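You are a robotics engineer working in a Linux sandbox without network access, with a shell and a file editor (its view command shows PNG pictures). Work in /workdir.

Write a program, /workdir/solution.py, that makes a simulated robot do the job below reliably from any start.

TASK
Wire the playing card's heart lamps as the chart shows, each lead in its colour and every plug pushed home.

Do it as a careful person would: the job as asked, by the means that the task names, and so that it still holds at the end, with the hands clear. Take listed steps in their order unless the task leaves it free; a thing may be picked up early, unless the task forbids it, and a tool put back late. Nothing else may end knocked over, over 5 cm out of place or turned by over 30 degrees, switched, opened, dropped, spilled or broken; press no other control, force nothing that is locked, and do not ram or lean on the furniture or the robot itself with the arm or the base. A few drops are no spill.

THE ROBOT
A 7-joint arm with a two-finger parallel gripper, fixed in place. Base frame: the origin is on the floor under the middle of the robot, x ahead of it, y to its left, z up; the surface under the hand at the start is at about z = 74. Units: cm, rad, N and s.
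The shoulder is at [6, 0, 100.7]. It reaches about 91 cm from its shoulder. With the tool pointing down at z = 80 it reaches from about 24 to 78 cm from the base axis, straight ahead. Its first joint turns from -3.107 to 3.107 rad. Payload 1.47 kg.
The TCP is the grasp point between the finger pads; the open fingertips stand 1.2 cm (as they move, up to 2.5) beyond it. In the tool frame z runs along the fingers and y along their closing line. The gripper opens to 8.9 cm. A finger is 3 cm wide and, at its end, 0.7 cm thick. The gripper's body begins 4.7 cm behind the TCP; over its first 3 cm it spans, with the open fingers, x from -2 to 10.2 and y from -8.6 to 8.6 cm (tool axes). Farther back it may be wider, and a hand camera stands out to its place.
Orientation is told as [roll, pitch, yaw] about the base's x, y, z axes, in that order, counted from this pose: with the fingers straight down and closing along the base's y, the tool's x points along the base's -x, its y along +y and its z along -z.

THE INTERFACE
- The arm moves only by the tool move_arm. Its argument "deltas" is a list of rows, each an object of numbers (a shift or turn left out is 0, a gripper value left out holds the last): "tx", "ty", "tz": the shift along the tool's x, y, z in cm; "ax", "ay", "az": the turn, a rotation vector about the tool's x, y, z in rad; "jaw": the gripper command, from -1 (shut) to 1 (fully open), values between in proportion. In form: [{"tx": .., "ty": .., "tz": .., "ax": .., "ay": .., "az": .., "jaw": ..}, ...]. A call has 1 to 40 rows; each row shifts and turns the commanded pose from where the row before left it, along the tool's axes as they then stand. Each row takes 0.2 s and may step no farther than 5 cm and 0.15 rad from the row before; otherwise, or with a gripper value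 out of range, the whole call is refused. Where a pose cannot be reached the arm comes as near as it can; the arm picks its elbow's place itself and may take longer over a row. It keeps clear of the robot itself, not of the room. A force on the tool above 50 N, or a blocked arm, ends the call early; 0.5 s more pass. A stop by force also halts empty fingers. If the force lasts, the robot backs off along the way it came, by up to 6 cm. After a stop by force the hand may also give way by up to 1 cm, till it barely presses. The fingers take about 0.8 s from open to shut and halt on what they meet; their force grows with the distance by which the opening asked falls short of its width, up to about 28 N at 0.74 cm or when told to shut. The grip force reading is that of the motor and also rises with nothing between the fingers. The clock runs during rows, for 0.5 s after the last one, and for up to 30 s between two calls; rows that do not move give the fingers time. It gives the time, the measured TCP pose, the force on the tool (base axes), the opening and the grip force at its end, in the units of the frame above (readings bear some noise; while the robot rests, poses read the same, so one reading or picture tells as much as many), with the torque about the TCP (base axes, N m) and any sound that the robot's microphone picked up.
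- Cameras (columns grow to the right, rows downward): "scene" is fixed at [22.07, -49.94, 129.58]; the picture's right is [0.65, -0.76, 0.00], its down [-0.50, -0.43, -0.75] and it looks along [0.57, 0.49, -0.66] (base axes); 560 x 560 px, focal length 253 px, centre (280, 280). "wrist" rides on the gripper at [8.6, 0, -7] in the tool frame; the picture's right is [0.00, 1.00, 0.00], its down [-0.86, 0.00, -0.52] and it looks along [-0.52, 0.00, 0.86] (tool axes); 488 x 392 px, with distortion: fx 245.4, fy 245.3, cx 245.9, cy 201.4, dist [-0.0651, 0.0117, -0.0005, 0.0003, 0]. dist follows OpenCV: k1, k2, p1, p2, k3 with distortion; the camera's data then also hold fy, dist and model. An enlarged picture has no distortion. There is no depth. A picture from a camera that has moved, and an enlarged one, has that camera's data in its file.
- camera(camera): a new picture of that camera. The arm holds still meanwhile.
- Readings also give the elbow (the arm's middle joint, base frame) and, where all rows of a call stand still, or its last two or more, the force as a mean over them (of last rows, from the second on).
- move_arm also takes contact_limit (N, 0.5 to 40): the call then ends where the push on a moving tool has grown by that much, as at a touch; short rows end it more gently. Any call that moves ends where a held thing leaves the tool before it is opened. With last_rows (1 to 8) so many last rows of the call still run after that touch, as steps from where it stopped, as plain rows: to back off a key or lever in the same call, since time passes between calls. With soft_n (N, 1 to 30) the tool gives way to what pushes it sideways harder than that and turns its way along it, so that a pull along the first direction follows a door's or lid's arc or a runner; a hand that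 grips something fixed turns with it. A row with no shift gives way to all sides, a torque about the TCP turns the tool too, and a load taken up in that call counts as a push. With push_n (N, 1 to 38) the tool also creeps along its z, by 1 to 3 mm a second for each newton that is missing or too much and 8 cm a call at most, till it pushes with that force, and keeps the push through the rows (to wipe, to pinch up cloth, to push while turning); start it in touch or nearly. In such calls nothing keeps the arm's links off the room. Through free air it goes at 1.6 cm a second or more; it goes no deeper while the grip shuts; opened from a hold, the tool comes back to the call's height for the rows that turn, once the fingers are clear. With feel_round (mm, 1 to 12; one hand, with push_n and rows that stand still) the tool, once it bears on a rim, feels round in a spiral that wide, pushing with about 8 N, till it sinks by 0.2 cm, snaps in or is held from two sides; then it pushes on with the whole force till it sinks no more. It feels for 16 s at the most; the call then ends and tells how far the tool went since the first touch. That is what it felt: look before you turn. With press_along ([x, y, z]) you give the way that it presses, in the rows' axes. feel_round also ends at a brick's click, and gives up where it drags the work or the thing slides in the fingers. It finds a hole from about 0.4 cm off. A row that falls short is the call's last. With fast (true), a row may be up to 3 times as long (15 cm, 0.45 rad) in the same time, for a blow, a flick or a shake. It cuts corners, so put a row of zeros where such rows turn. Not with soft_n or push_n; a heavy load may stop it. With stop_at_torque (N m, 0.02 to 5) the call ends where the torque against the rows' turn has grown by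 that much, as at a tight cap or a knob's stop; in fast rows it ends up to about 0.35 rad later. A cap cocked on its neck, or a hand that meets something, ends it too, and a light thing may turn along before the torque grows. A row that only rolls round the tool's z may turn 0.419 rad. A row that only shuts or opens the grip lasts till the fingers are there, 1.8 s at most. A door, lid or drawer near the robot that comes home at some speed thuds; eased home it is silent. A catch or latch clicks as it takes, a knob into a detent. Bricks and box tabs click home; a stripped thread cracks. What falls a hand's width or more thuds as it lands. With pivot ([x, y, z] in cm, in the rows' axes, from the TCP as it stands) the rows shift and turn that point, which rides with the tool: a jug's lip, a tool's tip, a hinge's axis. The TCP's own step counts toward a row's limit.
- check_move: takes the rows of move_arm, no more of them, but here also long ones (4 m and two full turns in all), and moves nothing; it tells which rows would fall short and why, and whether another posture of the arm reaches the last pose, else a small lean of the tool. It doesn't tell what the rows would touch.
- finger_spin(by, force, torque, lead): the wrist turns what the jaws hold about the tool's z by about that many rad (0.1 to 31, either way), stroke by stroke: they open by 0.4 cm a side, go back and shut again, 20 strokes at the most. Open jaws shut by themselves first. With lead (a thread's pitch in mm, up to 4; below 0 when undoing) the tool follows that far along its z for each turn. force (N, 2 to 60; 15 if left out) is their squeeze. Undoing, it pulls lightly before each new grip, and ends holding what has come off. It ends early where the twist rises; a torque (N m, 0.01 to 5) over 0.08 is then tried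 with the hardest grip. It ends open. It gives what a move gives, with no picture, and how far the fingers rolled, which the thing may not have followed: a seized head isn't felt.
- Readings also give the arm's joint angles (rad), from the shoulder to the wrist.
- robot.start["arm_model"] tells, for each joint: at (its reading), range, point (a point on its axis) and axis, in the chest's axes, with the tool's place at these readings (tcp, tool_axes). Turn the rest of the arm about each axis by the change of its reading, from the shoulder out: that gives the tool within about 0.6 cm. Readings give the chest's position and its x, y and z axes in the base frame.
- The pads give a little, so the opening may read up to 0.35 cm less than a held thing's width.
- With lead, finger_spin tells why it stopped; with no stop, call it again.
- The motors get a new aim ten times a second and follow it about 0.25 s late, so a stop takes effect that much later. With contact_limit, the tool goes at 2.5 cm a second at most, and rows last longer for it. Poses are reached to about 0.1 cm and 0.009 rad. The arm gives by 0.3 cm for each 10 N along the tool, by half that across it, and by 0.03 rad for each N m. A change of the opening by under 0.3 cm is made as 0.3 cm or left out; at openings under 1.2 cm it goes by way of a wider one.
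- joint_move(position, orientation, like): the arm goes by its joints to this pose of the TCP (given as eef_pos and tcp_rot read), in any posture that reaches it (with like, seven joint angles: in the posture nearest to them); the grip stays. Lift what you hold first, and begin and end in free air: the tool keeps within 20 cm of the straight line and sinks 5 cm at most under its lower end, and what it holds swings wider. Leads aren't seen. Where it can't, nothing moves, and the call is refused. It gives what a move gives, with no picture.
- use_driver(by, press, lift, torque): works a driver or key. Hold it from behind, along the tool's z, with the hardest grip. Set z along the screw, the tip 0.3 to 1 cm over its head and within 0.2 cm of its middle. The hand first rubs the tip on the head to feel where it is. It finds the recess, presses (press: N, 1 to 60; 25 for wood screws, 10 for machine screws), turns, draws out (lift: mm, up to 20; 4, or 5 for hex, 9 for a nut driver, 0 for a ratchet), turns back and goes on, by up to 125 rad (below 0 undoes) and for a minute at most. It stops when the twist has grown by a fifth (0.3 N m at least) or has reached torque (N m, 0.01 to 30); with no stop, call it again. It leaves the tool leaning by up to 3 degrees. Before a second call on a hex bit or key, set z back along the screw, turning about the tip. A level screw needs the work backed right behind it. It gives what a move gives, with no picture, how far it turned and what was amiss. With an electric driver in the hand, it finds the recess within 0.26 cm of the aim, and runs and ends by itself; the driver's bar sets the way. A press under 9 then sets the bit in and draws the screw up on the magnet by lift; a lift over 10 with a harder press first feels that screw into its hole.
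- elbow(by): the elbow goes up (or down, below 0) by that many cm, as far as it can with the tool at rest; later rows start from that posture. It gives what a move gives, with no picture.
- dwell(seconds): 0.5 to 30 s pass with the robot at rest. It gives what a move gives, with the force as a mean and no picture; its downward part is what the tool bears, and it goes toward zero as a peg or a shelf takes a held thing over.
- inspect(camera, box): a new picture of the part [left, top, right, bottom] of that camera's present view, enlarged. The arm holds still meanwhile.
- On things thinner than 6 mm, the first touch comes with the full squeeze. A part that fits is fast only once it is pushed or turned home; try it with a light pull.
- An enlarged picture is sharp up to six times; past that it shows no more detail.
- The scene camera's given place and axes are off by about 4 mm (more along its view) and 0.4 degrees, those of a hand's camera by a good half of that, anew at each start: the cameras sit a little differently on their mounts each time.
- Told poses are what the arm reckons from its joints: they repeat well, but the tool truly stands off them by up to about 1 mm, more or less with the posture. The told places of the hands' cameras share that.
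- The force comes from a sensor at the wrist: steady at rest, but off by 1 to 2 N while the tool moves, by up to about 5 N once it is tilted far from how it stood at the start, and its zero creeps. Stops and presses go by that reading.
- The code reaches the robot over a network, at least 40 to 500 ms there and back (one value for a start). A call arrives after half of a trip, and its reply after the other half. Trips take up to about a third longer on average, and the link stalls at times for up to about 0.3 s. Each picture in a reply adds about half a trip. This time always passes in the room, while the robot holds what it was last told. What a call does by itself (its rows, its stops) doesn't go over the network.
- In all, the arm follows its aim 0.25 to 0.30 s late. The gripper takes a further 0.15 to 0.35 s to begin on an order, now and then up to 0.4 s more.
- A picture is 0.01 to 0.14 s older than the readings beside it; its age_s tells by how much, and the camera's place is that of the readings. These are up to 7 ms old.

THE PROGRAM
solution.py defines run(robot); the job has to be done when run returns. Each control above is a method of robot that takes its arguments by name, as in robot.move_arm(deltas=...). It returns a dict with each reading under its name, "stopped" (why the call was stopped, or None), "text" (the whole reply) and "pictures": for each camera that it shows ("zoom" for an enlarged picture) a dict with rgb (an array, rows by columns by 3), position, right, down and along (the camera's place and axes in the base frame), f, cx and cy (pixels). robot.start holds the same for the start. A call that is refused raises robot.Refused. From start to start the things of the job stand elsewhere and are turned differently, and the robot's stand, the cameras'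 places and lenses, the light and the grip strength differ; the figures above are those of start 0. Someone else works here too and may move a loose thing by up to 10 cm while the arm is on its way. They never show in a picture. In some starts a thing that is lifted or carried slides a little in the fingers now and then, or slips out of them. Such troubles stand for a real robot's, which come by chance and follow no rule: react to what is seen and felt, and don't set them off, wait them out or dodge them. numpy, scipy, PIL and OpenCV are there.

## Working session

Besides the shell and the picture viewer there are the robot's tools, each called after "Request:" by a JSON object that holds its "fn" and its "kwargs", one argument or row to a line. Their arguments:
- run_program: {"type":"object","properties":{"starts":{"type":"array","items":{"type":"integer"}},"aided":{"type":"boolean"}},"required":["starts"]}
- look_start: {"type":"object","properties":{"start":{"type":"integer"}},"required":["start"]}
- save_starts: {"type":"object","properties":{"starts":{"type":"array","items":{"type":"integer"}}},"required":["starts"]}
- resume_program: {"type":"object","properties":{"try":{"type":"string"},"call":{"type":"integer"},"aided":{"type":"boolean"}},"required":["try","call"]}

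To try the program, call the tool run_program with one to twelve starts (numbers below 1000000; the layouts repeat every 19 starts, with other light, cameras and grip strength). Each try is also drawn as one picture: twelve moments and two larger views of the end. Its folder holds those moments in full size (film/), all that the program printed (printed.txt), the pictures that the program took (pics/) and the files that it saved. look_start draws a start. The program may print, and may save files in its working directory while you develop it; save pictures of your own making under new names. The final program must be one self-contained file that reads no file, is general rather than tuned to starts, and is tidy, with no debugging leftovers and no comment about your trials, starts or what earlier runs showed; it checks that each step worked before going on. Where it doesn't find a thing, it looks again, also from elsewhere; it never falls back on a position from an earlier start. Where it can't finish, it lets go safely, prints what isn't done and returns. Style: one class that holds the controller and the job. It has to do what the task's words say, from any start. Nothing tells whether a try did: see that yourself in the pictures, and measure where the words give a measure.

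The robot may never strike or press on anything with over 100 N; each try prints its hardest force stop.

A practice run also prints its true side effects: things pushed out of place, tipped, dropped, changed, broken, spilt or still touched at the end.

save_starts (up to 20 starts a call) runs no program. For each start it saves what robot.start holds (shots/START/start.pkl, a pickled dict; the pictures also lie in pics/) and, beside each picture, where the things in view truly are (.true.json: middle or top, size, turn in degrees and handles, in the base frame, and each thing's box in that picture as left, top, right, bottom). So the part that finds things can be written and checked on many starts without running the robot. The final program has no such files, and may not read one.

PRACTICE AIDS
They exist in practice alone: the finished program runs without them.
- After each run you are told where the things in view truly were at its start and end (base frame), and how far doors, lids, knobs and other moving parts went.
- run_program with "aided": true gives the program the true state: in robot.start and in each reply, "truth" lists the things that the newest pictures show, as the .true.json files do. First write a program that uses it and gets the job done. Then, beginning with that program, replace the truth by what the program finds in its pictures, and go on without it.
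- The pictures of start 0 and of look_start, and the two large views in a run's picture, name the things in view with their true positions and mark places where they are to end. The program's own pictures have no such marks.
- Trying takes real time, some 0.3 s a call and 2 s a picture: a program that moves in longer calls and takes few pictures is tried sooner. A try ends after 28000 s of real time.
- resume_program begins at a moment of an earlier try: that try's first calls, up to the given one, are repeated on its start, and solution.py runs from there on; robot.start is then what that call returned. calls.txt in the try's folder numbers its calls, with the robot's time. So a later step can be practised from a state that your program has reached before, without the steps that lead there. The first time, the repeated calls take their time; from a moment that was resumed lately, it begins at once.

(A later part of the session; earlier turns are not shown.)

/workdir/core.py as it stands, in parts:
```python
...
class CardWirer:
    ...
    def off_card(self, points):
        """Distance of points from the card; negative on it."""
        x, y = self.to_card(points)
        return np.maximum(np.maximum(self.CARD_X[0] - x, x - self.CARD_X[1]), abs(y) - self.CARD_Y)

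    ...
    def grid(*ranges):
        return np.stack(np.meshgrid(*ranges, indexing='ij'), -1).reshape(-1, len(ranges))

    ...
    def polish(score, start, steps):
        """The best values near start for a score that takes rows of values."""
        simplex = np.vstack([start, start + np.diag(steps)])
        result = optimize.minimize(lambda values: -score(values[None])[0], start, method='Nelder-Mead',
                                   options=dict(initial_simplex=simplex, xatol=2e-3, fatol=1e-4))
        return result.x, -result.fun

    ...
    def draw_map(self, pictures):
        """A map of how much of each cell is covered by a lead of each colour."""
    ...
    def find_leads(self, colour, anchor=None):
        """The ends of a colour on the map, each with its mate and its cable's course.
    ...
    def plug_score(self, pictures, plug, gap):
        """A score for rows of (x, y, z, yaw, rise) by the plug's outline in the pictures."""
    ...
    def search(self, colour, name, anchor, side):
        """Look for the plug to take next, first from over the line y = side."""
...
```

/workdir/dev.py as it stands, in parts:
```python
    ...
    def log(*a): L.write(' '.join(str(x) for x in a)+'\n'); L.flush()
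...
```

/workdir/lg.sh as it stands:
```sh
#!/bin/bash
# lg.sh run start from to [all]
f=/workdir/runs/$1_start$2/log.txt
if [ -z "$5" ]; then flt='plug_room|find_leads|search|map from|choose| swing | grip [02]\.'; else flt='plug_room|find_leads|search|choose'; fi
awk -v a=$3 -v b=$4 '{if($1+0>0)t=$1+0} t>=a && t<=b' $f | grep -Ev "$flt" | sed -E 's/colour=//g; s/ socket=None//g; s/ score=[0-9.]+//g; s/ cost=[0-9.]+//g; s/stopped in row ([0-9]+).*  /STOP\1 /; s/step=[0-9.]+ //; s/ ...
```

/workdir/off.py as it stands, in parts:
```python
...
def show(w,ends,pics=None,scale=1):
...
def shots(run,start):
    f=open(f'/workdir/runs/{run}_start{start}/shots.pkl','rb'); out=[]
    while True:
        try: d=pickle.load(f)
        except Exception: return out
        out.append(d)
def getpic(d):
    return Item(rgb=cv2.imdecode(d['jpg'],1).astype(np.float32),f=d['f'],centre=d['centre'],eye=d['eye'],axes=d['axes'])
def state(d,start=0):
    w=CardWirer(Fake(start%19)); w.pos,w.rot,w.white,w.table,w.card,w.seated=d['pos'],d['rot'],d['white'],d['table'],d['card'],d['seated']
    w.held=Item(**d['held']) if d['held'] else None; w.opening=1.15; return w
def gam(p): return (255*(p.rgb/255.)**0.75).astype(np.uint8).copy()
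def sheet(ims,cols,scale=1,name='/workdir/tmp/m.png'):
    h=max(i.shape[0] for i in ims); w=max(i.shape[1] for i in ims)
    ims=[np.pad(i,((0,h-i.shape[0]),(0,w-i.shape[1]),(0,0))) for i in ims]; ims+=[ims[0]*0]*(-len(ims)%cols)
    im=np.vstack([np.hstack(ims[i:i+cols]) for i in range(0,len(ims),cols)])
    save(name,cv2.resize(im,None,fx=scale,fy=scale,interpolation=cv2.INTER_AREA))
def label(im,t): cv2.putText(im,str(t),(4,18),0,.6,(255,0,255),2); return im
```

```bash
cd /workdir && W=150 ./lg.sh 019 1 1165 1268 | grep -Ev "^[0-9]+ +(depth|move.*limit=5 -> True)" | head -90
```

```text
1181 >insert controller OUT
1181 >find_socket controller OUT
1184 find_rim <pic 210> -> [-0.55,0.0,1.96]
1184 find_ring <pic 210> [71.9,-5.76,76.0] green -> [71.9,-5.62,75.8]
1188 move [69.35,-5.62,78.42] <rot 0.00 0.01> limit=2.50 -> False @ [68.24,-5.67,78.42] F [-1.3,-1.6,-0.6] o 1.15 j [0.67,-2.89] STOP6 #680
1189 move [69.35,-5.62,78.42] <rot 0.00 0.01> limit=2.50 -> False @ [68.24,-5.63,78.4] F [-1.0,-1.4,-0.3] o 1.15 j [0.67,-2.89] STOP3 #681
1189 touch [1.0,0,0.0] 1.50 -> True @ [68.24,-5.63,78.4] F [-1.0,-1.4,-0.3] o 1.15 j [0.67,-2.89] STOP3 #681
1190 find_ring <pic 211> [71.59,-5.62,76.05] green -> [71.59,-5.66,76.03]
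1190 find_socket -> [71.59,-5.66,76.03]
1190 >push_home [71.59,-5.66,76.03] False
1194 move [68.83,-5.66,78.04] limit=6 -> False @ [68.65,-5.66,77.98] F [-2.3,-1.2,0.0] o 1.15 j [0.66,-2.9] STOP10 #685
1197 press 18 -> None @ [69.67,-5.64,77.98] F [-14.7,-1.8,3.4] o 1.15 j [0.66,-2.91] SNAP #686
1198 press 15 (0.00,0.00) -> None @ [69.67,-5.64,77.98] F [-14.8,-1.6,3.3] o 1.15 j [0.65,-2.91] #687
1200 press -4 (0.00,0.00,0.00,0.00,0.00,0.00,0.00) -> None @ [68.48,-5.68,77.96] F [-1.9,-0.4,-2.2] o 1.15 j [0.66,-2.9] #688
1200 push_home -> False
1202 move [67.65,-5.68,77.96] -> True @ [67.74,-5.65,77.99] F [-0.4,-1.4,-0.4] o 1.15 j [0.67,-2.89] #689
1202 >find_socket controller OUT
1203 find_rim <pic 212> -> [-0.56,0.01,1.96]
1203 find_ring <pic 212> [71.9,-5.76,76.0] green -> [71.9,-5.66,75.82]
1206 move [69.35,-5.66,78.49] <rot 0.00 0.01> limit=2.50 -> False @ [68.25,-5.69,78.44] F [-1.4,-1.8,-0.4] o 1.15 j [0.67,-2.9] STOP6 #693
1208 move [69.35,-5.66,78.49] <rot 0.00 0.01> limit=2.50 -> False @ [68.25,-5.7,78.44] F [-1.6,-1.4,-0.5] o 1.15 j [0.67,-2.9] STOP3 #694
1208 touch [1.0,0,0.0] 1.50 -> True @ [68.25,-5.7,78.44] F [-1.6,-1.4,-0.5] o 1.15 j [0.67,-2.9] STOP3 #694
1209 find_ring <pic 213> [71.6,-5.66,76.06] green -> [71.6,-5.68,76.02]
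1209 find_socket -> [71.6,-5.68,76.02]
1209 >push_home [71.6,-5.68,76.02] True
1213 move [68.85,-5.67,78.01] limit=6 -> True @ [68.67,-5.64,77.98] F [-5.6,-0.9,-0.6] o 1.15 j [0.66,-2.89] #698
1215 press 18 -> None @ [69.67,-5.62,77.99] F [-17.2,-1.6,3.9] o 1.15 j [0.65,-2.91] SNAP #699
1216 press 15 (0.00,0.00) -> None @ [69.67,-5.63,77.99] F [-14.8,-1.2,3.0] o 1.15 j [0.65,-2.91] #700
1218 press -4 (0.00,0.00,0.00,0.00,0.00,0.00,0.00) -> None @ [68.65,-5.62,77.95] F [-2.0,-0.2,-2.1] o 1.15 j [0.66,-2.89] #701
1218 push_home -> False
1220 move [67.65,-5.62,77.95] -> True @ [67.77,-5.66,78.09] F [-0.6,-1.4,-0.7] o 1.15 j [0.66,-2.88] #702
1220 >find_socket controller OUT
1222 find_rim <pic 214> -> [-0.55,0.01,1.96]
1222 find_ring <pic 214> [71.9,-5.76,76.0] green -> [71.9,-5.52,75.78]
1225 move [69.36,-5.52,78.41] <rot 0.01 0.01> limit=2.50 -> False @ [68.23,-5.6,78.43] F [-1.3,-1.4,-0.4] o 1.15 j [0.66,-2.9] STOP5 #706
1226 move [69.36,-5.52,78.41] <rot 0.01 0.01> limit=2.50 -> False @ [68.23,-5.59,78.43] F [-1.5,-1.1,-0.4] o 1.15 j [0.66,-2.9] STOP3 #707
1226 touch [1.0,0,0.0] 1.50 -> True @ [68.23,-5.59,78.43] F [-1.5,-1.1,-0.4] o 1.15 j [0.66,-2.9] STOP3 #707
1227 find_ring <pic 215> [71.58,-5.52,76.03] green -> [71.58,-5.64,76.05]
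1227 find_socket -> [71.58,-5.64,76.05]
1227 >push_home [71.58,-5.64,76.05] True
1231 move [68.84,-5.64,78.06] limit=6 -> True @ [68.68,-5.66,77.98] F [-5.6,-1.0,-0.2] o 1.15 j [0.65,-2.9] #711
1234 press 18 -> None @ [69.69,-5.65,78.0] F [-18.3,-0.7,4.0] o 1.15 j [0.65,-2.92] SNAP #712
1234 press 15 (0.00,0.00) -> None @ [69.69,-5.65,77.99] F [-14.5,-0.8,2.9] o 1.15 j [0.65,-2.91] #713
1237 press -4 (0.00,0.00,0.00,0.00,0.00,0.00,0.00) -> None @ [68.58,-5.66,77.95] F [-1.6,-0.5,-2.6] o 1.15 j [0.65,-2.9] #714
1237 push_home -> False
1239 move [67.63,-5.66,77.95] -> True @ [67.71,-5.65,78.03] F [-0.7,-1.3,-0.4] o 1.15 j [0.66,-2.89] #715
1239 >find_socket controller OUT
1240 find_rim <pic 216> -> [-0.55,0.0,1.96]
1240 find_ring <pic 216> [71.9,-5.76,76.0] green -> [71.9,-5.62,75.84]
1243 move [69.35,-5.63,78.51] <rot -0.01 0.00> limit=2.50 -> False @ [68.26,-5.7,78.54] F [-1.4,-1.3,-0.6] o 1.15 j [0.65,-2.89] STOP6 #719
1245 move [69.35,-5.63,78.51] <rot -0.01 0.00> limit=2.50 -> False @ [68.26,-5.68,78.52] F [-2.0,-1.6,-0.4] o 1.15 j [0.65,-2.89] STOP3 #720
1245 touch [1.0,0,0.0] 1.50 -> True @ [68.26,-5.68,78.52] F [-2.0,-1.6,-0.4] o 1.15 j [0.65,-2.89] STOP3 #720
1246 find_ring <pic 217> [71.61,-5.62,76.07] green -> [71.61,-5.66,76.01]
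1246 find_socket -> [71.61,-5.66,76.01]
1246 >push_home [71.61,-5.66,76.01] True
1250 move [68.86,-5.66,78.03] limit=6 -> True @ [68.68,-5.68,77.96] F [-5.5,-1.8,0.0] o 1.15 j [0.65,-2.91] #724
1252 press 18 -> None @ [69.69,-5.66,78.0] F [-18.9,-2.3,4.7] o 1.15 j [0.64,-2.92] SNAP #725
1253 press 15 (0.00,0.00) -> None @ [69.69,-5.66,77.99] F [-12.8,-2.2,2.4] o 1.15 j [0.64,-2.92] #726
1255 press -4 (0.00,0.00,0.00,0.00,0.00,0.00,0.00) -> None @ [69.3,-5.68,77.92] F [3.6,-1.7,-4.1] o 1.15 j [0.64,-2.91] #727
1257 press 3 (0.00,0.00,0.00,0.00) -> None @ [69.35,-5.68,77.93] F [-3.0,-2.2,-2.3] o 1.15 j [0.64,-2.92] #728
1257 push_home -> True
1260 move [69.35,-5.68,87.42] limit=None -> True @ [69.37,-5.62,87.53] F [-0.9,-1.3,-0.6] o 2.21 j [0.71,-2.96] #730
1260 connect -> -13.96
1261 grip 0 -> None @ [69.38,-5.61,87.56] F [-0.8,-1.3,-0.2] o 0.0 j [0.71,-2.96] #731
real 3151 s
```

```bash
cd /workdir && cat > ph.py <<'E'
import re,sys,glob
run=sys.argv[1]; only=len(sys.argv)>2
rows=[]
for f in sorted(glob.glob(f'/workdir/runs/{run}_start*/log.txt')):
    s=f.split('start')[1].split('/')[0]; L=open(f).read().split('\n'); name=None; cur=None
    for l in L:
        m=re.search(r'>insert (.*)',l)
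        if m: name=m.group(1)
        m=re.search(r'^(\d+) +>push_home \[(.*?)\] (\w+)',l)
        if m: cur=dict(s=s,t=m.group(1),name=name,ring=m.group(2),ev=[]); continue
        if cur:
            m=re.search(r'press (\S+).*F \[(.*?)\]',l)
            if m: cur['ev'].append('p'+m.group(1)+('S' if 'SNAP' in l else '')+('f' if 'feel' in l else ''))
            m=re.search(r' move .*limit=6',l)
            if m and 'SNAP' in l: cur['ev'].append('mS')
            m=re.search(r'depth .*-> (\S+)',l)
            if m: cur['ev'].append('%.2f'%float(m.group(1)))
            m=re.search(r'push_home -> (\w+)',l)
            if m: cur['ok']=m.group(1); rows.append(cur); cur=None
print(len(rows),sum(r['ok']=='True' for r in rows))
for r in rows:
    ev=' '.join(r['ev'])
    if not only or r['ok']!='True' or not ev.startswith('p18S'): print(r['s'],r['t'],r['name'],r['ok'][0],ev)
E
python3 ph.py 019 x; python3 ph.py 019 | grep ' T ' | awk '{for(i=1;i<=NF;i++) if($i=="p15"||$i=="p15S"){k=($0~/battery|POWER/)?"red":"oth"; print k,$(i+1)}}' | sort | uniq -c | tr '\n' ';'
```

```text
136 106
1 519 2 IN T p18 1.05 p19S p15 1.47 p-4 1.30 p3
1 1102 1 IN F p18S p15 1.43 p-4 0.37
1 1121 1 IN T 0.42 p18S p15 1.43 p-4 1.06 p3
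1 1190 controller OUT F p18S p15 1.41 p-4 0.23
1 1209 controller OUT F 0.42 p18S p15 1.40 p-4 0.40
1 1227 controller OUT F 0.44 p18S p15 1.44 p-4 0.35
1 1246 controller OUT T 0.41 p18S p15 1.41 p-4 1.05 p3
2 124 2 OUT T p18 0.91 p19S p15 1.42 p-4 1.27 p3
2 318 3 OUT F p18 0.51 p19 2.02 p19 2.03 p25
2 1191 1 IN F p18S p15 1.39 p-4 0.29
2 1210 1 IN T 0.41 p18S p15 1.40 p-4 1.06 p3
2 1276 controller OUT F p18S p15 1.41 p-4 0.51
2 1294 controller OUT F 0.43 p18S p15 1.39 p-4 0.27
2 1312 controller OUT T 0.40 p18S p15 1.42 p-4 1.08 p3
3 1056 controller OUT F p18S p15 1.40 p-4 0.54
3 1075 controller OUT T 0.43 p18S p15 1.40 p-4 1.03 p3
4 455 4 IN T p18 0.50 p19 0.83 p19S p15 1.39 p-4 1.05 p3
4 775 battery F p18 0.42 p19 0.51 p19 0.62 p25
4 798 battery T 0.16 p20Sf p18 p15 1.00 p-4 0.77 p3
4 1174 1 IN F p18 0.42 p19 0.61 p19 0.73 p25
4 1197 1 IN T -0.02 p20f p18S p15 1.39 p-4 1.16 p3
5 819 1 OUT F p18S p15 1.40 p-4 0.55
5 838 1 OUT T 0.39 p18S p15 1.40 p-4 1.05 p3
6 441 2 IN T p18 1.01 p19S p15 1.46 p-4 1.30 p3
8 406 4 IN F p18S p15 1.43 p-4 0.30
8 425 4 IN F 0.41 p18S p15 1.38 p-4 0.25
8 444 4 IN T 0.38 p18S p15 1.41 p-4 1.02 p3
8 701 1 OUT F p18S p15 1.41 p-4 0.49
8 721 1 OUT T 0.39 p18S p15 1.41 p-4 1.02 p3
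8 831 battery T p18 0.57 p19S p15 0.99 p-4 0.71 p3
8 1100 controller BUTTON F p18S p15 1.42 p-4 0.61
8 1120 controller BUTTON F 0.39 p18S p15 1.37 p-4 0.50
8 1140 controller BUTTON F 0.39 p18S p15 1.40 p-4 0.26
8 1160 controller BUTTON T 0.39 p18S p15 1.40 p-4 1.02 p3
8 1339 controller OUT F p18S p15 1.39 p-4 0.56
8 1359 controller OUT T 0.40 p18S p15 1.41 p-4 1.06 p3
9 813 battery F p18S p15 0.95 p-4 -0.12
9 834 battery T 0.21 p20Sf p18 p15 1.03 p-4 0.64 p3
9 916 controller POWER F p18S p15 1.00 p-4 -0.09
9 937 controller POWER F 0.10 p20f p18 0.58 p19 0.68 p19S p15 1.18 p-4 0.25
9 976 controller POWER F 0.24 p20f p18 0.54 p19 0.55 p19S p15 1.04 p-4 0.11
9 1093 controller POWER F p18S p15 1.02 p-4 0.10
9 1114 controller POWER T 0.28 p20Sf p18 p15 1.09 p-4 0.81 p3
9 1329 controller BUTTON F p18S p15 1.42 p-4 0.35
9 1350 controller BUTTON F 0.41 p18S p15 1.42 p-4 0.33
9 1372 controller BUTTON F 0.44 p18S p15 1.41 p-4 0.30
9 1394 controller BUTTON T 0.45 p18S p15 1.44 p-4 1.08 p3
9 1618 controller OUT F p18S p15 1.40 p-4 0.57
9 1641 controller OUT F 0.39 p18S p15 1.39 p-4 0.33
9 1662 controller OUT F 0.42 p18S p15 1.41 p-4 0.49
9 1684 controller OUT T 0.43 p18S p15 1.40 p-4 1.01 p3
      1 oth 1.22;      1 oth 1.33;      1 oth 1.37;      1 oth 1.38;      8 oth 1.39;     14 oth 1.40;     20 oth 1.41;     18 oth 1.42;     12 oth 1.43;      4 oth 1.44;      4 oth 1.45;      2 oth 1.46;      2 oth 1.47;      1 red 0.90;      2 red 0.95;      3 red 0.96;      4 red 0.97;      2 red 0.98;      3 red 0.99;      1 red 1.00;      1 red 1.03;      1 red 1.09;
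```

```bash
cd /workdir && W=190 ./lg.sh 019 1 871 960 all | grep -E "map from|choose|fit_plug|!pick|>pick" | head -20; W=190 ./lg.sh 019 8 1022 1070 all | grep -E "map from|fit_plug|!pick|>pick"; W=190 ./lg.sh 019 9 1247 1300 all | grep -E "map from|fit_plug|!pick|>pick"
```

```text
 map from pics [150,151,152,153]
879 >pick {blue pos=[61.2,-34.01,74.4] yaw=-0.62 mate=[54.93,-6.04,74.4] margin=40.77} -3.06
887 fit_plug (<pic 154>,<pic 155>) {blue pos=[61.2,-34.01,74.4] yaw=-0.62 mate=[54.93,-6.04,74.4] margin=40.77} -> ([61.15,-33.92,74.7,-0.56,-0.12],0.73)
890 !pick the plug is not where it was
 map from pics [157,158,159,160]
900 >pick {blue pos=[61.4,-34.18,74.4] yaw=-0.62 mate=[54.93,-6.19,74.4] margin=40.74} -3.06
907 fit_plug (<pic 161>,<pic 162>) {blue pos=[61.4,-34.18,74.4] yaw=-0.62 mate=[54.93,-6.19,74.4] margin=40.74} -> ([61.12,-33.89,74.75,-0.56,-0.11],0.73)
910 !pick the plug is not where it was
 map from pics [164,165,166,167]
920 >pick {blue pos=[61.4,-34.15,74.4] yaw=-0.62 mate=[54.93,-6.19,74.4] margin=41.07} -3.06
928 fit_plug (<pic 168>,<pic 169>) {blue pos=[61.4,-34.15,74.4] yaw=-0.62 mate=[54.93,-6.19,74.4] margin=41.07} -> ([61.15,-33.92,74.76,-0.56,-0.13],0.74)
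931 !pick the plug is not where it was
 map from pics [171,172,173,174]
941 >pick {blue pos=[61.3,-34.09,74.4] yaw=-0.52 mate=[54.93,-6.19,74.4] margin=40.85} 3.11
950 fit_plug (<pic 175>,<pic 176>) {blue pos=[61.3,-34.09,74.4] yaw=-0.52 mate=[54.93,-6.19,74.4] margin=40.85} -> ([61.14,-33.88,74.55,-0.6,-0.07],0.68)
 map from pics [162,163,164,165]
1031 >pick {blue pos=[50.2,-27.56,74.39] yaw=-0.73 mate=[55.06,-0.84,74.39] margin=41.48} -2.96
1040 fit_plug (<pic 166>,<pic 167>) {blue pos=[50.2,-27.56,74.39] yaw=-0.73 mate=[55.06,-0.84,74.39] margin=41.48} -> ([49.98,-27.49,74.48,-0.73,-0.06],0.79)
1043 !pick the plug is not where it was
 map from pics [169,170,171,172]
1054 >pick {blue pos=[50.3,-27.56,74.39] yaw=-0.73 mate=[55.06,-1.02,74.39] margin=41.54} -2.96
1062 fit_plug (<pic 173>,<pic 174>) {blue pos=[50.3,-27.56,74.39] yaw=-0.73 mate=[55.06,-1.02,74.39] margin=41.54} -> ([49.94,-27.45,74.63,-0.72,-0.1],0.77)
 map from pics [170,171,172,173]
1256 >pick {blue pos=[59.4,-35.58,74.4] yaw=-0.62 mate=[55.15,-10.83,74.4] margin=41.95} -3.10
1265 fit_plug (<pic 174>,<pic 175>) {blue pos=[59.4,-35.58,74.4] yaw=-0.62 mate=[55.15,-10.83,74.4] margin=41.95} -> ([59.13,-35.31,74.69,-0.57,-0.12],0.78)
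1269 !pick the plug is not where it was
 map from pics [177,178,179,180]
1280 >pick {blue pos=[59.5,-35.67,74.4] yaw=-0.62 mate=[55.14,-11.06,74.4] margin=41.82} -3.10
1289 fit_plug (<pic 181>,<pic 182>) {blue pos=[59.5,-35.67,74.4] yaw=-0.62 mate=[55.14,-11.06,74.4] margin=41.82} -> ([59.27,-35.37,74.44,-0.58,-0.09],0.78)
```

```bash
cd /workdir && python3 - <<'E'
from off import *
a=shots('019','1'); b=shots('019','9'); c=shots('019','8')
ims=[label(gam(getpic(S[i])),i) for S,i in [(a,154),(a,155),(a,156),(b,174),(b,175),(b,176),(c,166),(c,167),(c,168)]]
sheet(ims,3,0.8)
E
```

```text
(no output)
```

View /workdir/tmp/m.png

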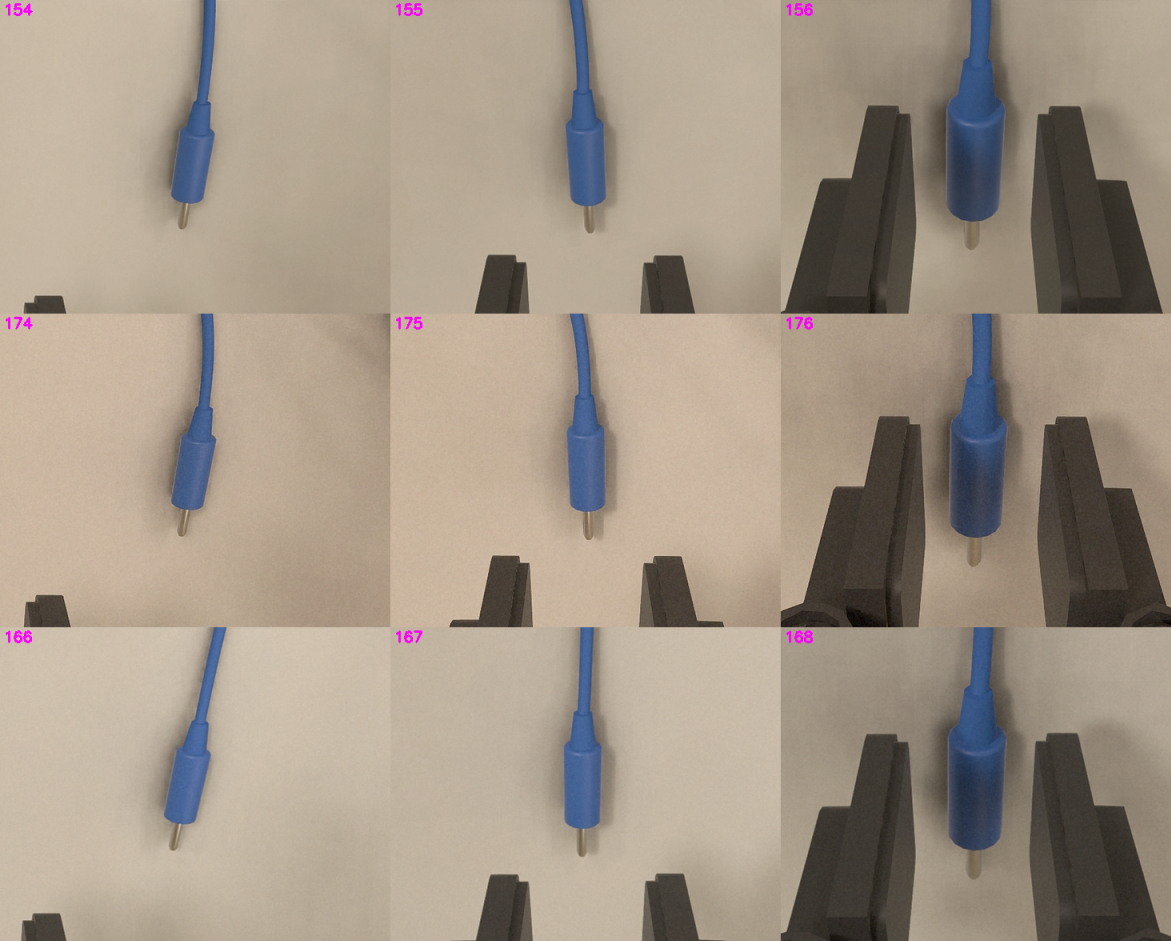

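```bash
cd /workdir && cat > t20.py <<'E'
from off import *
import re
res=[]
for s in range(10):
    S=shots('019',s); L=open(f'runs/019_start{s}/log.txt').read()
    for m in re.finditer(r'fit_plug \(<pic (\d+)>,<pic (\d+)>\) \{colour=(\w+).*-> \(\[(.*?)\],(\S+)\)',L):
        n=int(m.group(2))+1; pose=np.array(eval(m.group(4))); w=state(S[n],s); pic=getpic(S[n])
        if S[n]['pos'][2]>80: continue
        plug=Item(colour=m.group(3),pos=pose[:3].copy(),yaw=pose[3],rise=pose[4])
        lying=w.table+w.RADIUS+w.CARD_TOP*(w.off_card(plug.pos)<0)
        if plug.pos[2]<lying+0.25 and abs(plug.rise)<0.15: plug.pos[2],plug.rise=lying,0.0
        score=w.plug_score([pic],plug,0.09); sl=np.arange(-0.5,0.51,0.05)
        flat=lambda sh: score(np.r_[plug.pos,plug.yaw,plug.rise]+np.pad(sh,((0,0),(0,3))))
        sh=w.grid(sl,sl); shift,fit=w.polish(flat,sh[flat(sh).argmax()],[.03,.03])
        res.append((plug.colour,float(m.group(5)),fit,np.hypot(*shift),pose[2]-lying,pose[4]))
for c in('red','green','blue'):
    r=np.array([x[1:] for x in res if x[0]==c]); print(c,len(r)); print(np.round(np.percentile(r,[0,10,50,90,100],axis=0),2))
E
python3 t20.py
```

```text
red 19
[[ 0.57  0.57  0.04 -0.21 -0.13]
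 [ 0.68  0.59  0.05 -0.1  -0.12]
 [ 0.73  0.65  0.1   0.   -0.09]
 [ 0.77  0.7   0.19  0.25 -0.06]
 [ 0.78  0.72  0.42  0.61  0.06]]
green 74
[[ 0.65  0.52  0.03 -0.22 -0.15]
 [ 0.71  0.56  0.04 -0.14 -0.11]
 [ 0.76  0.66  0.1  -0.01 -0.08]
 [ 0.8   0.72  0.17  0.12 -0.05]
 [ 0.82  0.78  0.38  0.48  0.03]]
blue 21
[[ 0.61  0.43  0.02 -0.17 -0.13]
 [ 0.72  0.45  0.04 -0.1  -0.12]
 [ 0.77  0.47  0.07  0.06 -0.09]
 [ 0.79  0.69  0.14  0.17 -0.06]
 [ 0.8   0.72  0.24  0.24  0.06]]
```

```bash
cd /workdir && W=230 ./lg.sh 019 5 474 852 all | grep -E "map from|plan_drag|>pick|plug_room|grip 0 .*o 0\.[1-9]" | sed -E 's/plan_drag \{[^}]*\} 1 OUT/plan/; s/plug_room.*->/room/; s/-> None @ //' | cut -c1-150 | head -50;  W=230 ./lg.sh 019 5 1015 1034 all | grep "map from"; W=200 ./lg.sh 019 4 37 125 | grep -E "plan_drag|find_cable|grip 0|touch"
```

```text
 map from pics [82,83,84,85]
482 plan -> ({point=[38.15,-37.83,74.01] yaw=1.66 lean=0 length=14.50},[-5.12,8.59,0.0])
498 grip 0 [37.95,-37.82,76.54] F [-0.3,-0.1,0.3] o 0.31 j [-0.03,0.61] #285
 map from pics [88,89,90,91]
517 plan -> ({point=[35.54,-35.59,74.01] yaw=1.55 lean=0 length=6.50},[-6.68,4.41,0.0])
533 grip 0 [35.61,-35.58,76.57] F [-0.1,0.0,0.2] o 0.25 j [-0.03,0.69] #306
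 map from pics [94,95,96,97]
 map from pics [98,99,100,101]
 map from pics [102,103,104,105]
563 plan -> ({point=[30.03,-29.35,74.01] yaw=1.34 lean=0 length=8.50},[-4.46,4.02,0.0])
579 grip 0 [30.1,-29.38,76.54] F [-0.1,0.1,0.1] o 0.31 j [-0.1,0.84] #339
 map from pics [108,109,110,111]
 map from pics [112,113,114,115]
 map from pics [116,117,118,119]
609 plan -> ({point=[27.44,-25.55,74.01] yaw=1.25 lean=0 length=8.50},[-2.27,5.55,0.0])
625 grip 0 [27.45,-25.48,76.56] F [0.1,0.1,0.2] o 0.28 j [-0.02,1.02] #372
 map from pics [122,123,124,125]
643 plan -> ({point=[28.96,-17.79,74.01] yaw=-2.35 lean=0 length=13.50},[2.84,7.48,0.0])
658 grip 0 [28.97,-17.74,76.56] F [0.1,0.2,0.1] o 0.31 j [-0.02,-1.38] #393
 map from pics [128,129,130,131]
676 plan -> ({point=[32.32,-11.21,74.01] yaw=-2.41 lean=0 length=11.50},[-0.52,5.98,0.0])
691 grip 0 [32.39,-11.24,76.55] F [-0.1,-0.2,0.2] o 0.28 j [0.01,-1.07] #414
 map from pics [134,135,136,137]
708 plan -> ({point=[32.51,-6.58,74.01] yaw=-2.30 lean=0 length=9.50},[0.37,5.99,0.0])
723 grip 0 [32.66,-6.63,76.53] F [-0.1,-0.1,0.1] o 0.28 j [-0.04,-1.13] #435
 map from pics [140,141,142,143]
740 plan -> ({point=[32.34,-0.27,74.01] yaw=-2.58 lean=0 length=5.50},[0.37,5.99,0.0])
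755 grip 0 [32.63,-0.52,76.53] F [0.0,0.0,0.1] o 0.25 j [-0.01,-0.53] #456
 map from pics [146,147,148,149]
772 >pick {green pos=[33.3,-0.45,74.41] yaw=-1.36 mate=[54.92,-19.74,74.41] margin=35.65} -1.77
 map from pics [187,188,189,190]
 map from pics [191,192,193,194]
 map from pics [195,196,197,198]
37 grip 0 -> None @ [51.16,-0.02,108.24] F [-0.4,0.0,-0.6] o 0.0 j [0.0,0] #26
43 plan_drag {green pos=[73.5,29.07,74.36] yaw=0.52 mate=[71.2,32.87,74.36] margin=40.43} 2 OUT -> ({point=[52.15,26.9,73.96] yaw=-1.92 lean=0 length=21.50},[-9.89,-1.49,0.0])
50 find_cable <pic 13> {point=[52.01,26.95,73.96] yaw=-1.82 lean=0 length=21.50} green -> None
54 find_cable <pic 14> {point=[51.96,26.96,73.96] yaw=-1.77 lean=0 length=21.50} green -> None
59 touch [0,0,-1.0] 1.60 1.10 -> True @ [52.03,27.01,76.84] F [-0.2,-0.4,1.6] o 1.89 j [0.05,-0.82] STOP3 #40
61 grip 0 -> None @ [52.02,27.01,76.84] F [0.2,-0.3,0.2] o 0.0 j [0.05,-0.82] #41
65 grip 0 -> None @ [52.03,27.09,87.47] F [0.0,-0.3,0.0] o 0.0 j [0.06,-0.82] #44
70 plan_drag {green pos=[72.4,28.91,74.36] yaw=0.41 mate=[70.2,32.71,74.36] margin=40.73} 2 OUT -> ({point=[50.88,25.92,73.96] yaw=-1.40 lean=0 length=20.50},[-9.91,1.33,0.0])
77 find_cable <pic 19> {point=[50.88,25.92,73.96] yaw=-1.20 lean=0 length=20.50} green -> None
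81 find_cable <pic 20> {point=[50.88,25.92,73.96] yaw=-1.15 lean=0 length=20.50} green -> None
86 touch [0,0,-1.0] 1.60 1.10 -> True @ [50.96,25.98,76.75] F [0.0,-0.5,0.5] o 1.89 j [0.06,-1.43] STOP4 #58
88 grip 0 -> None @ [50.85,25.92,76.77] F [0.2,0.1,0.1] o 0.03 j [0.06,-1.43] #59
93 grip 0 -> None @ [50.9,25.94,87.44] F [0.2,0.0,-0.3] o 0.0 j [0.09,-1.44] #62
98 plan_drag {green pos=[72.5,28.84,74.36] yaw=0.41 mate=[70.7,32.94,74.36] margin=40.48} 2 OUT -> ({point=[52.72,28.78,73.96] yaw=-2.55 lean=0 length=23.50},[-9.89,-1.49,0.0])
103 find_cable <pic 25> {point=[52.72,28.78,73.96] yaw=-2.70 lean=0 length=23.50} green -> None
108 find_cable <pic 26> {point=[52.7,28.83,73.96] yaw=-2.70 lean=0 length=23.50} green -> None
112 touch [0,0,-1.0] 1.60 1.10 -> True @ [52.73,28.86,76.51] F [0.1,-0.2,0.5] o 1.89 j [0.0,0.12] STOP12 #75
114 grip 0 -> None @ [52.73,28.85,76.49] F [0.4,0.1,0.2] o 0.28 j [0.0,0.12] #76
124 touch [0,0,-1.0] 1.20 0.00 -> True @ [42.78,27.39,76.58] F [0.4,-0.1,0.3] o 0.25 j [0.03,0.22] STOP9 #80
```

```bash
cd /workdir && cat > mv.py <<'E'
# mv.py run start cols scale colour anchor n...   (maps from first picture number n)
from off import *
run,s,cols,scale,colour,anchor=sys.argv[1:7]; S=shots(run,s); ims=[]
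for n in map(int,sys.argv[7:]):
    w=state(S[n],int(s)); pics=[getpic(S[i]) for i in range(n,n+4)]; w.draw_map(pics)
    ends=w.find_leads(colour,None if anchor=='-' else anchor)
    print(n,[(np.round(e.pos[:2],1).tolist(),round(e.score,2),bool(e.mate),round(e.margin)) for e in ends])
    ims.append(label(show(w,ends,pics),n))
sheet(ims,int(cols),float(scale))
E
python3 mv.py 019 5 3 0.6 green "2 IN" 82 88 94 108 122 128 134 140 146
```

```text
82 [([66.7, -49.9], 0.88, True, 2), ([45.1, -41.6], 0.78, True, 2), ([42.6, -43.7], 0.62, True, 2), ([54.9, -18.8], 1.0, True, 2)]
88 [([62.1, -49.8], 0.9, True, 3), ([41.6, -39.2], 0.73, True, 3), ([43.1, -40.6], 0.71, True, 3), ([54.9, -18.9], 1.0, True, 3)]
94 [([56.5, -48.4], 0.91, True, 2), ([37.5, -34.0], 0.72, True, 2), ([54.9, -18.9], 1.0, False, 0)]
108 [([52.6, -46.9], 0.9, True, 2), ([34.2, -29.3], 0.68, True, 2), ([54.9, -19.1], 1.0, False, 0)]
122 [([48.1, -44.5], 0.91, False, 0), ([32.9, -25.5], 0.67, True, 2), ([54.9, -19.2], 1.0, True, 2)]
128 [([45.0, -42.3], 0.9, True, 4), ([33.8, -19.5], 0.67, True, 4), ([35.2, -20.8], 0.65, True, 4), ([54.9, -19.3], 1.0, True, 4)]
134 [([41.5, -38.5], 0.89, True, 3), ([36.8, -14.3], 0.77, True, 3), ([35.6, -12.3], 0.71, True, 3), ([54.9, -19.4], 1.0, True, 3)]
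140 [([41.3, -38.6], 0.9, True, 20), ([38.2, -1.7], 0.86, True, 20), ([35.7, -5.4], 0.84, True, 20), ([54.9, -19.6], 1.0, True, 20)]
146 [([41.2, -38.7], 0.91, True, 31), ([38.2, -1.7], 0.86, True, 31), ([33.3, -0.5], 0.84, True, 36), ([54.9, -19.7], 1.0, True, 36)]
```

View /workdir/tmp/m.png

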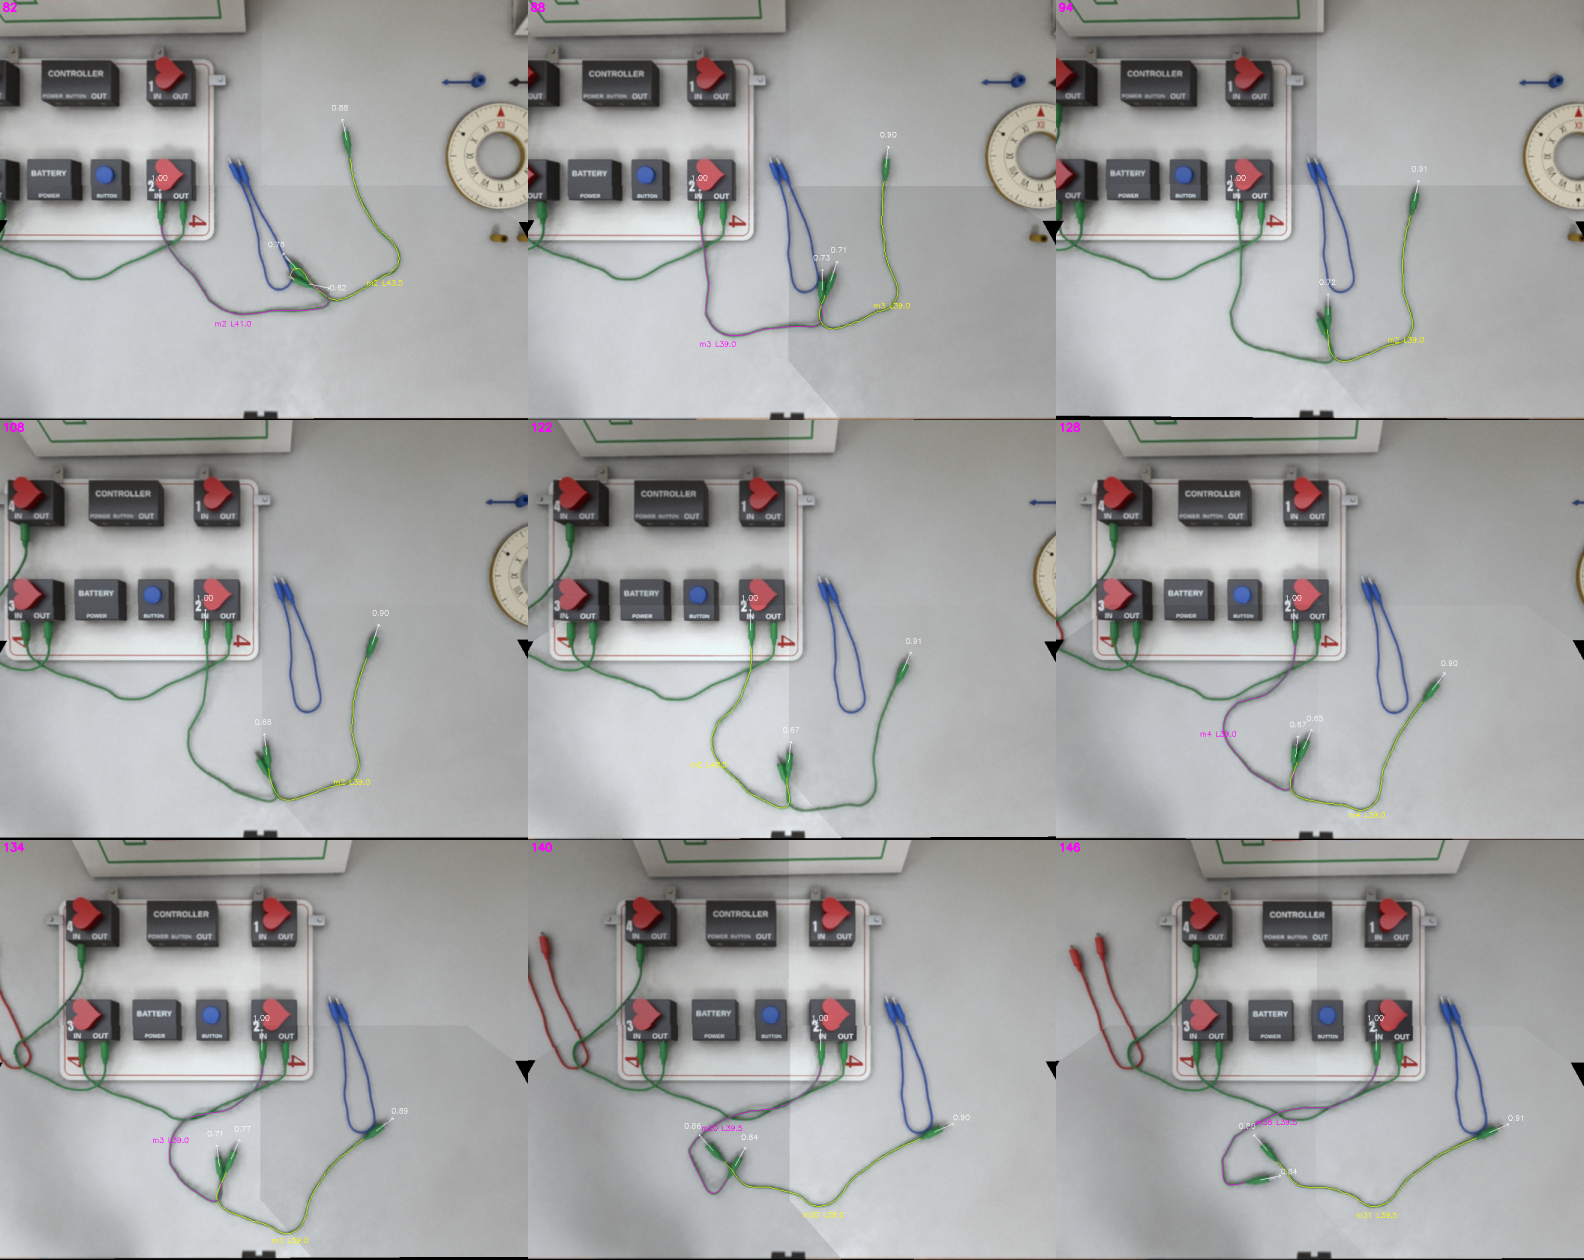

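```bash
cd /workdir && python3 - <<'E'
from off import *
S=shots('019','5'); n=187
w=state(S[n],5); pics=[getpic(S[i]) for i in range(n,n+4)]; w.draw_map(pics)
a=show(w,[],pics); b=show(w,[])
S4=shots('019','4')
r=lambda im: cv2.resize(im,(488,392))
ims=[r(a[180:540,250:700]),r(b[180:540,250:700])]+[label(gam(getpic(S4[i])),i) for i in (13,14,19,20)]
sheet(ims,3,0.9)
E
```

```text
(no output)
```

View /workdir/tmp/m.png

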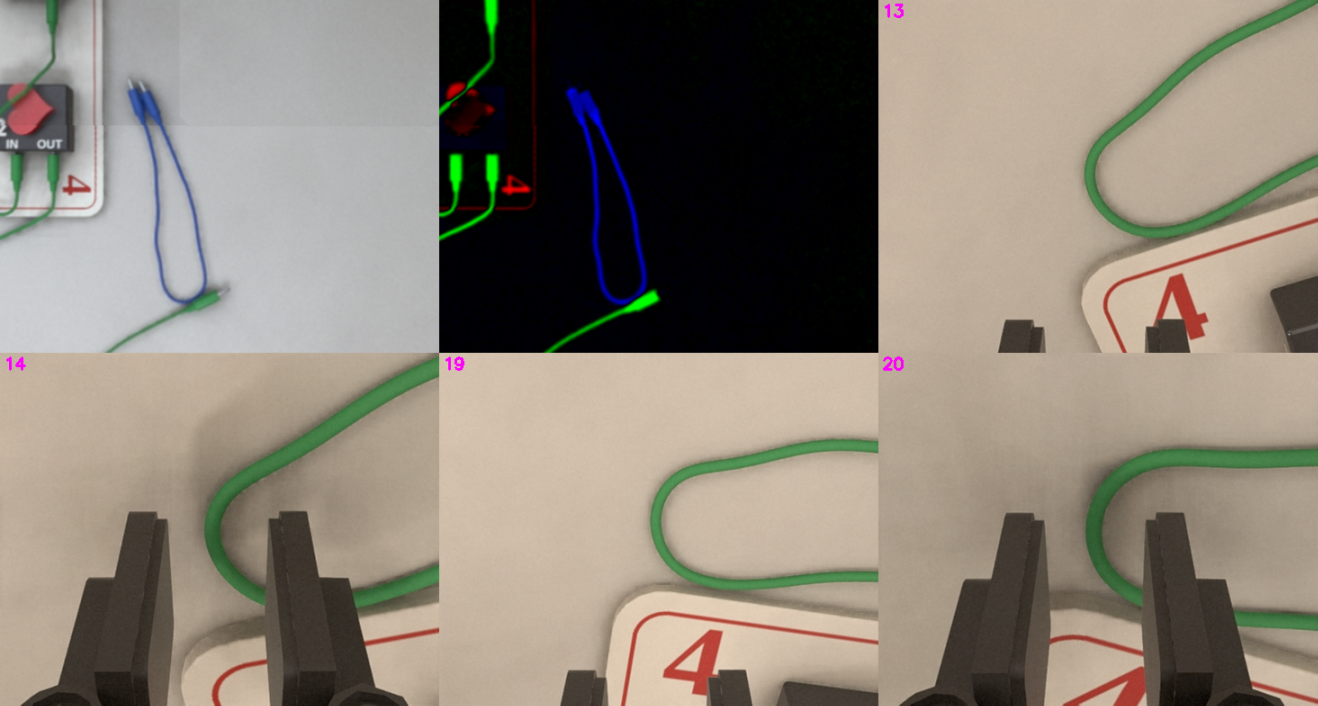

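```bash
cd /workdir && cat > drags.py <<'E'
# collect logged drags: state before, grip, shift, ends after
from off import *
import re
run=sys.argv[1]; out=[]
for f in sorted(glob.glob(f'runs/{run}_start*/log.txt')):
    s=int(f.split('start')[1].split('/')[0]); S=shots(run,s); L=open(f).read().split('\n')
    for i,l in enumerate(L):
        m=re.search(r'>connect (\w+) (.*?) (None|\d \w+|battery|button) \S+$',l)
        if m: colour,name,anchor=m.groups(); anchor=None if anchor=='None' else anchor
        m=re.search(r'map from pics \[(\d+)',l)
        if m: n0=int(m.group(1))
        m=re.search(r'plan_drag \{colour=\w+ pos=\[(.*?)\].*-> \(\{point=\[(.*?)\].*length=(\S+).*\},\[(.*?)\]',l)
        if m:
            rest=L[i:i+40]; j=next((k for k,x in enumerate(rest) if 'map from pics' in x),None)
            if j is None or any('!' in x for x in rest[:j]): continue
            n1=int(re.search(r'\[(\d+)',rest[j]).group(1))
            if n1+4>len(S): continue
            E=[]
            for n in(n0,n1):
                w=state(S[n],s); w.draw_map([getpic(S[k]) for k in range(n,n+4)]); E.append(w.find_leads(colour,anchor))
            p=np.array(eval(m.group(1))); plug=min(E[0],key=lambda e:np.linalg.norm(e.pos-p))
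            out.append(dict(s=s,n0=n0,n1=n1,colour=colour,name=name,anchor=anchor,plug=plug,before=E[0],after=E[1],point=np.array(eval(m.group(2))),length=float(m.group(3)),shift=np.array(eval(m.group(4)))))
pickle.dump(out,open(f'tmp/drags{run}.pkl','wb')); print(len(out))
E
time python3 drags.py 019
```

```text
80
real	3m49.933s
user	3m46.928s
sys	0m4.513s
```

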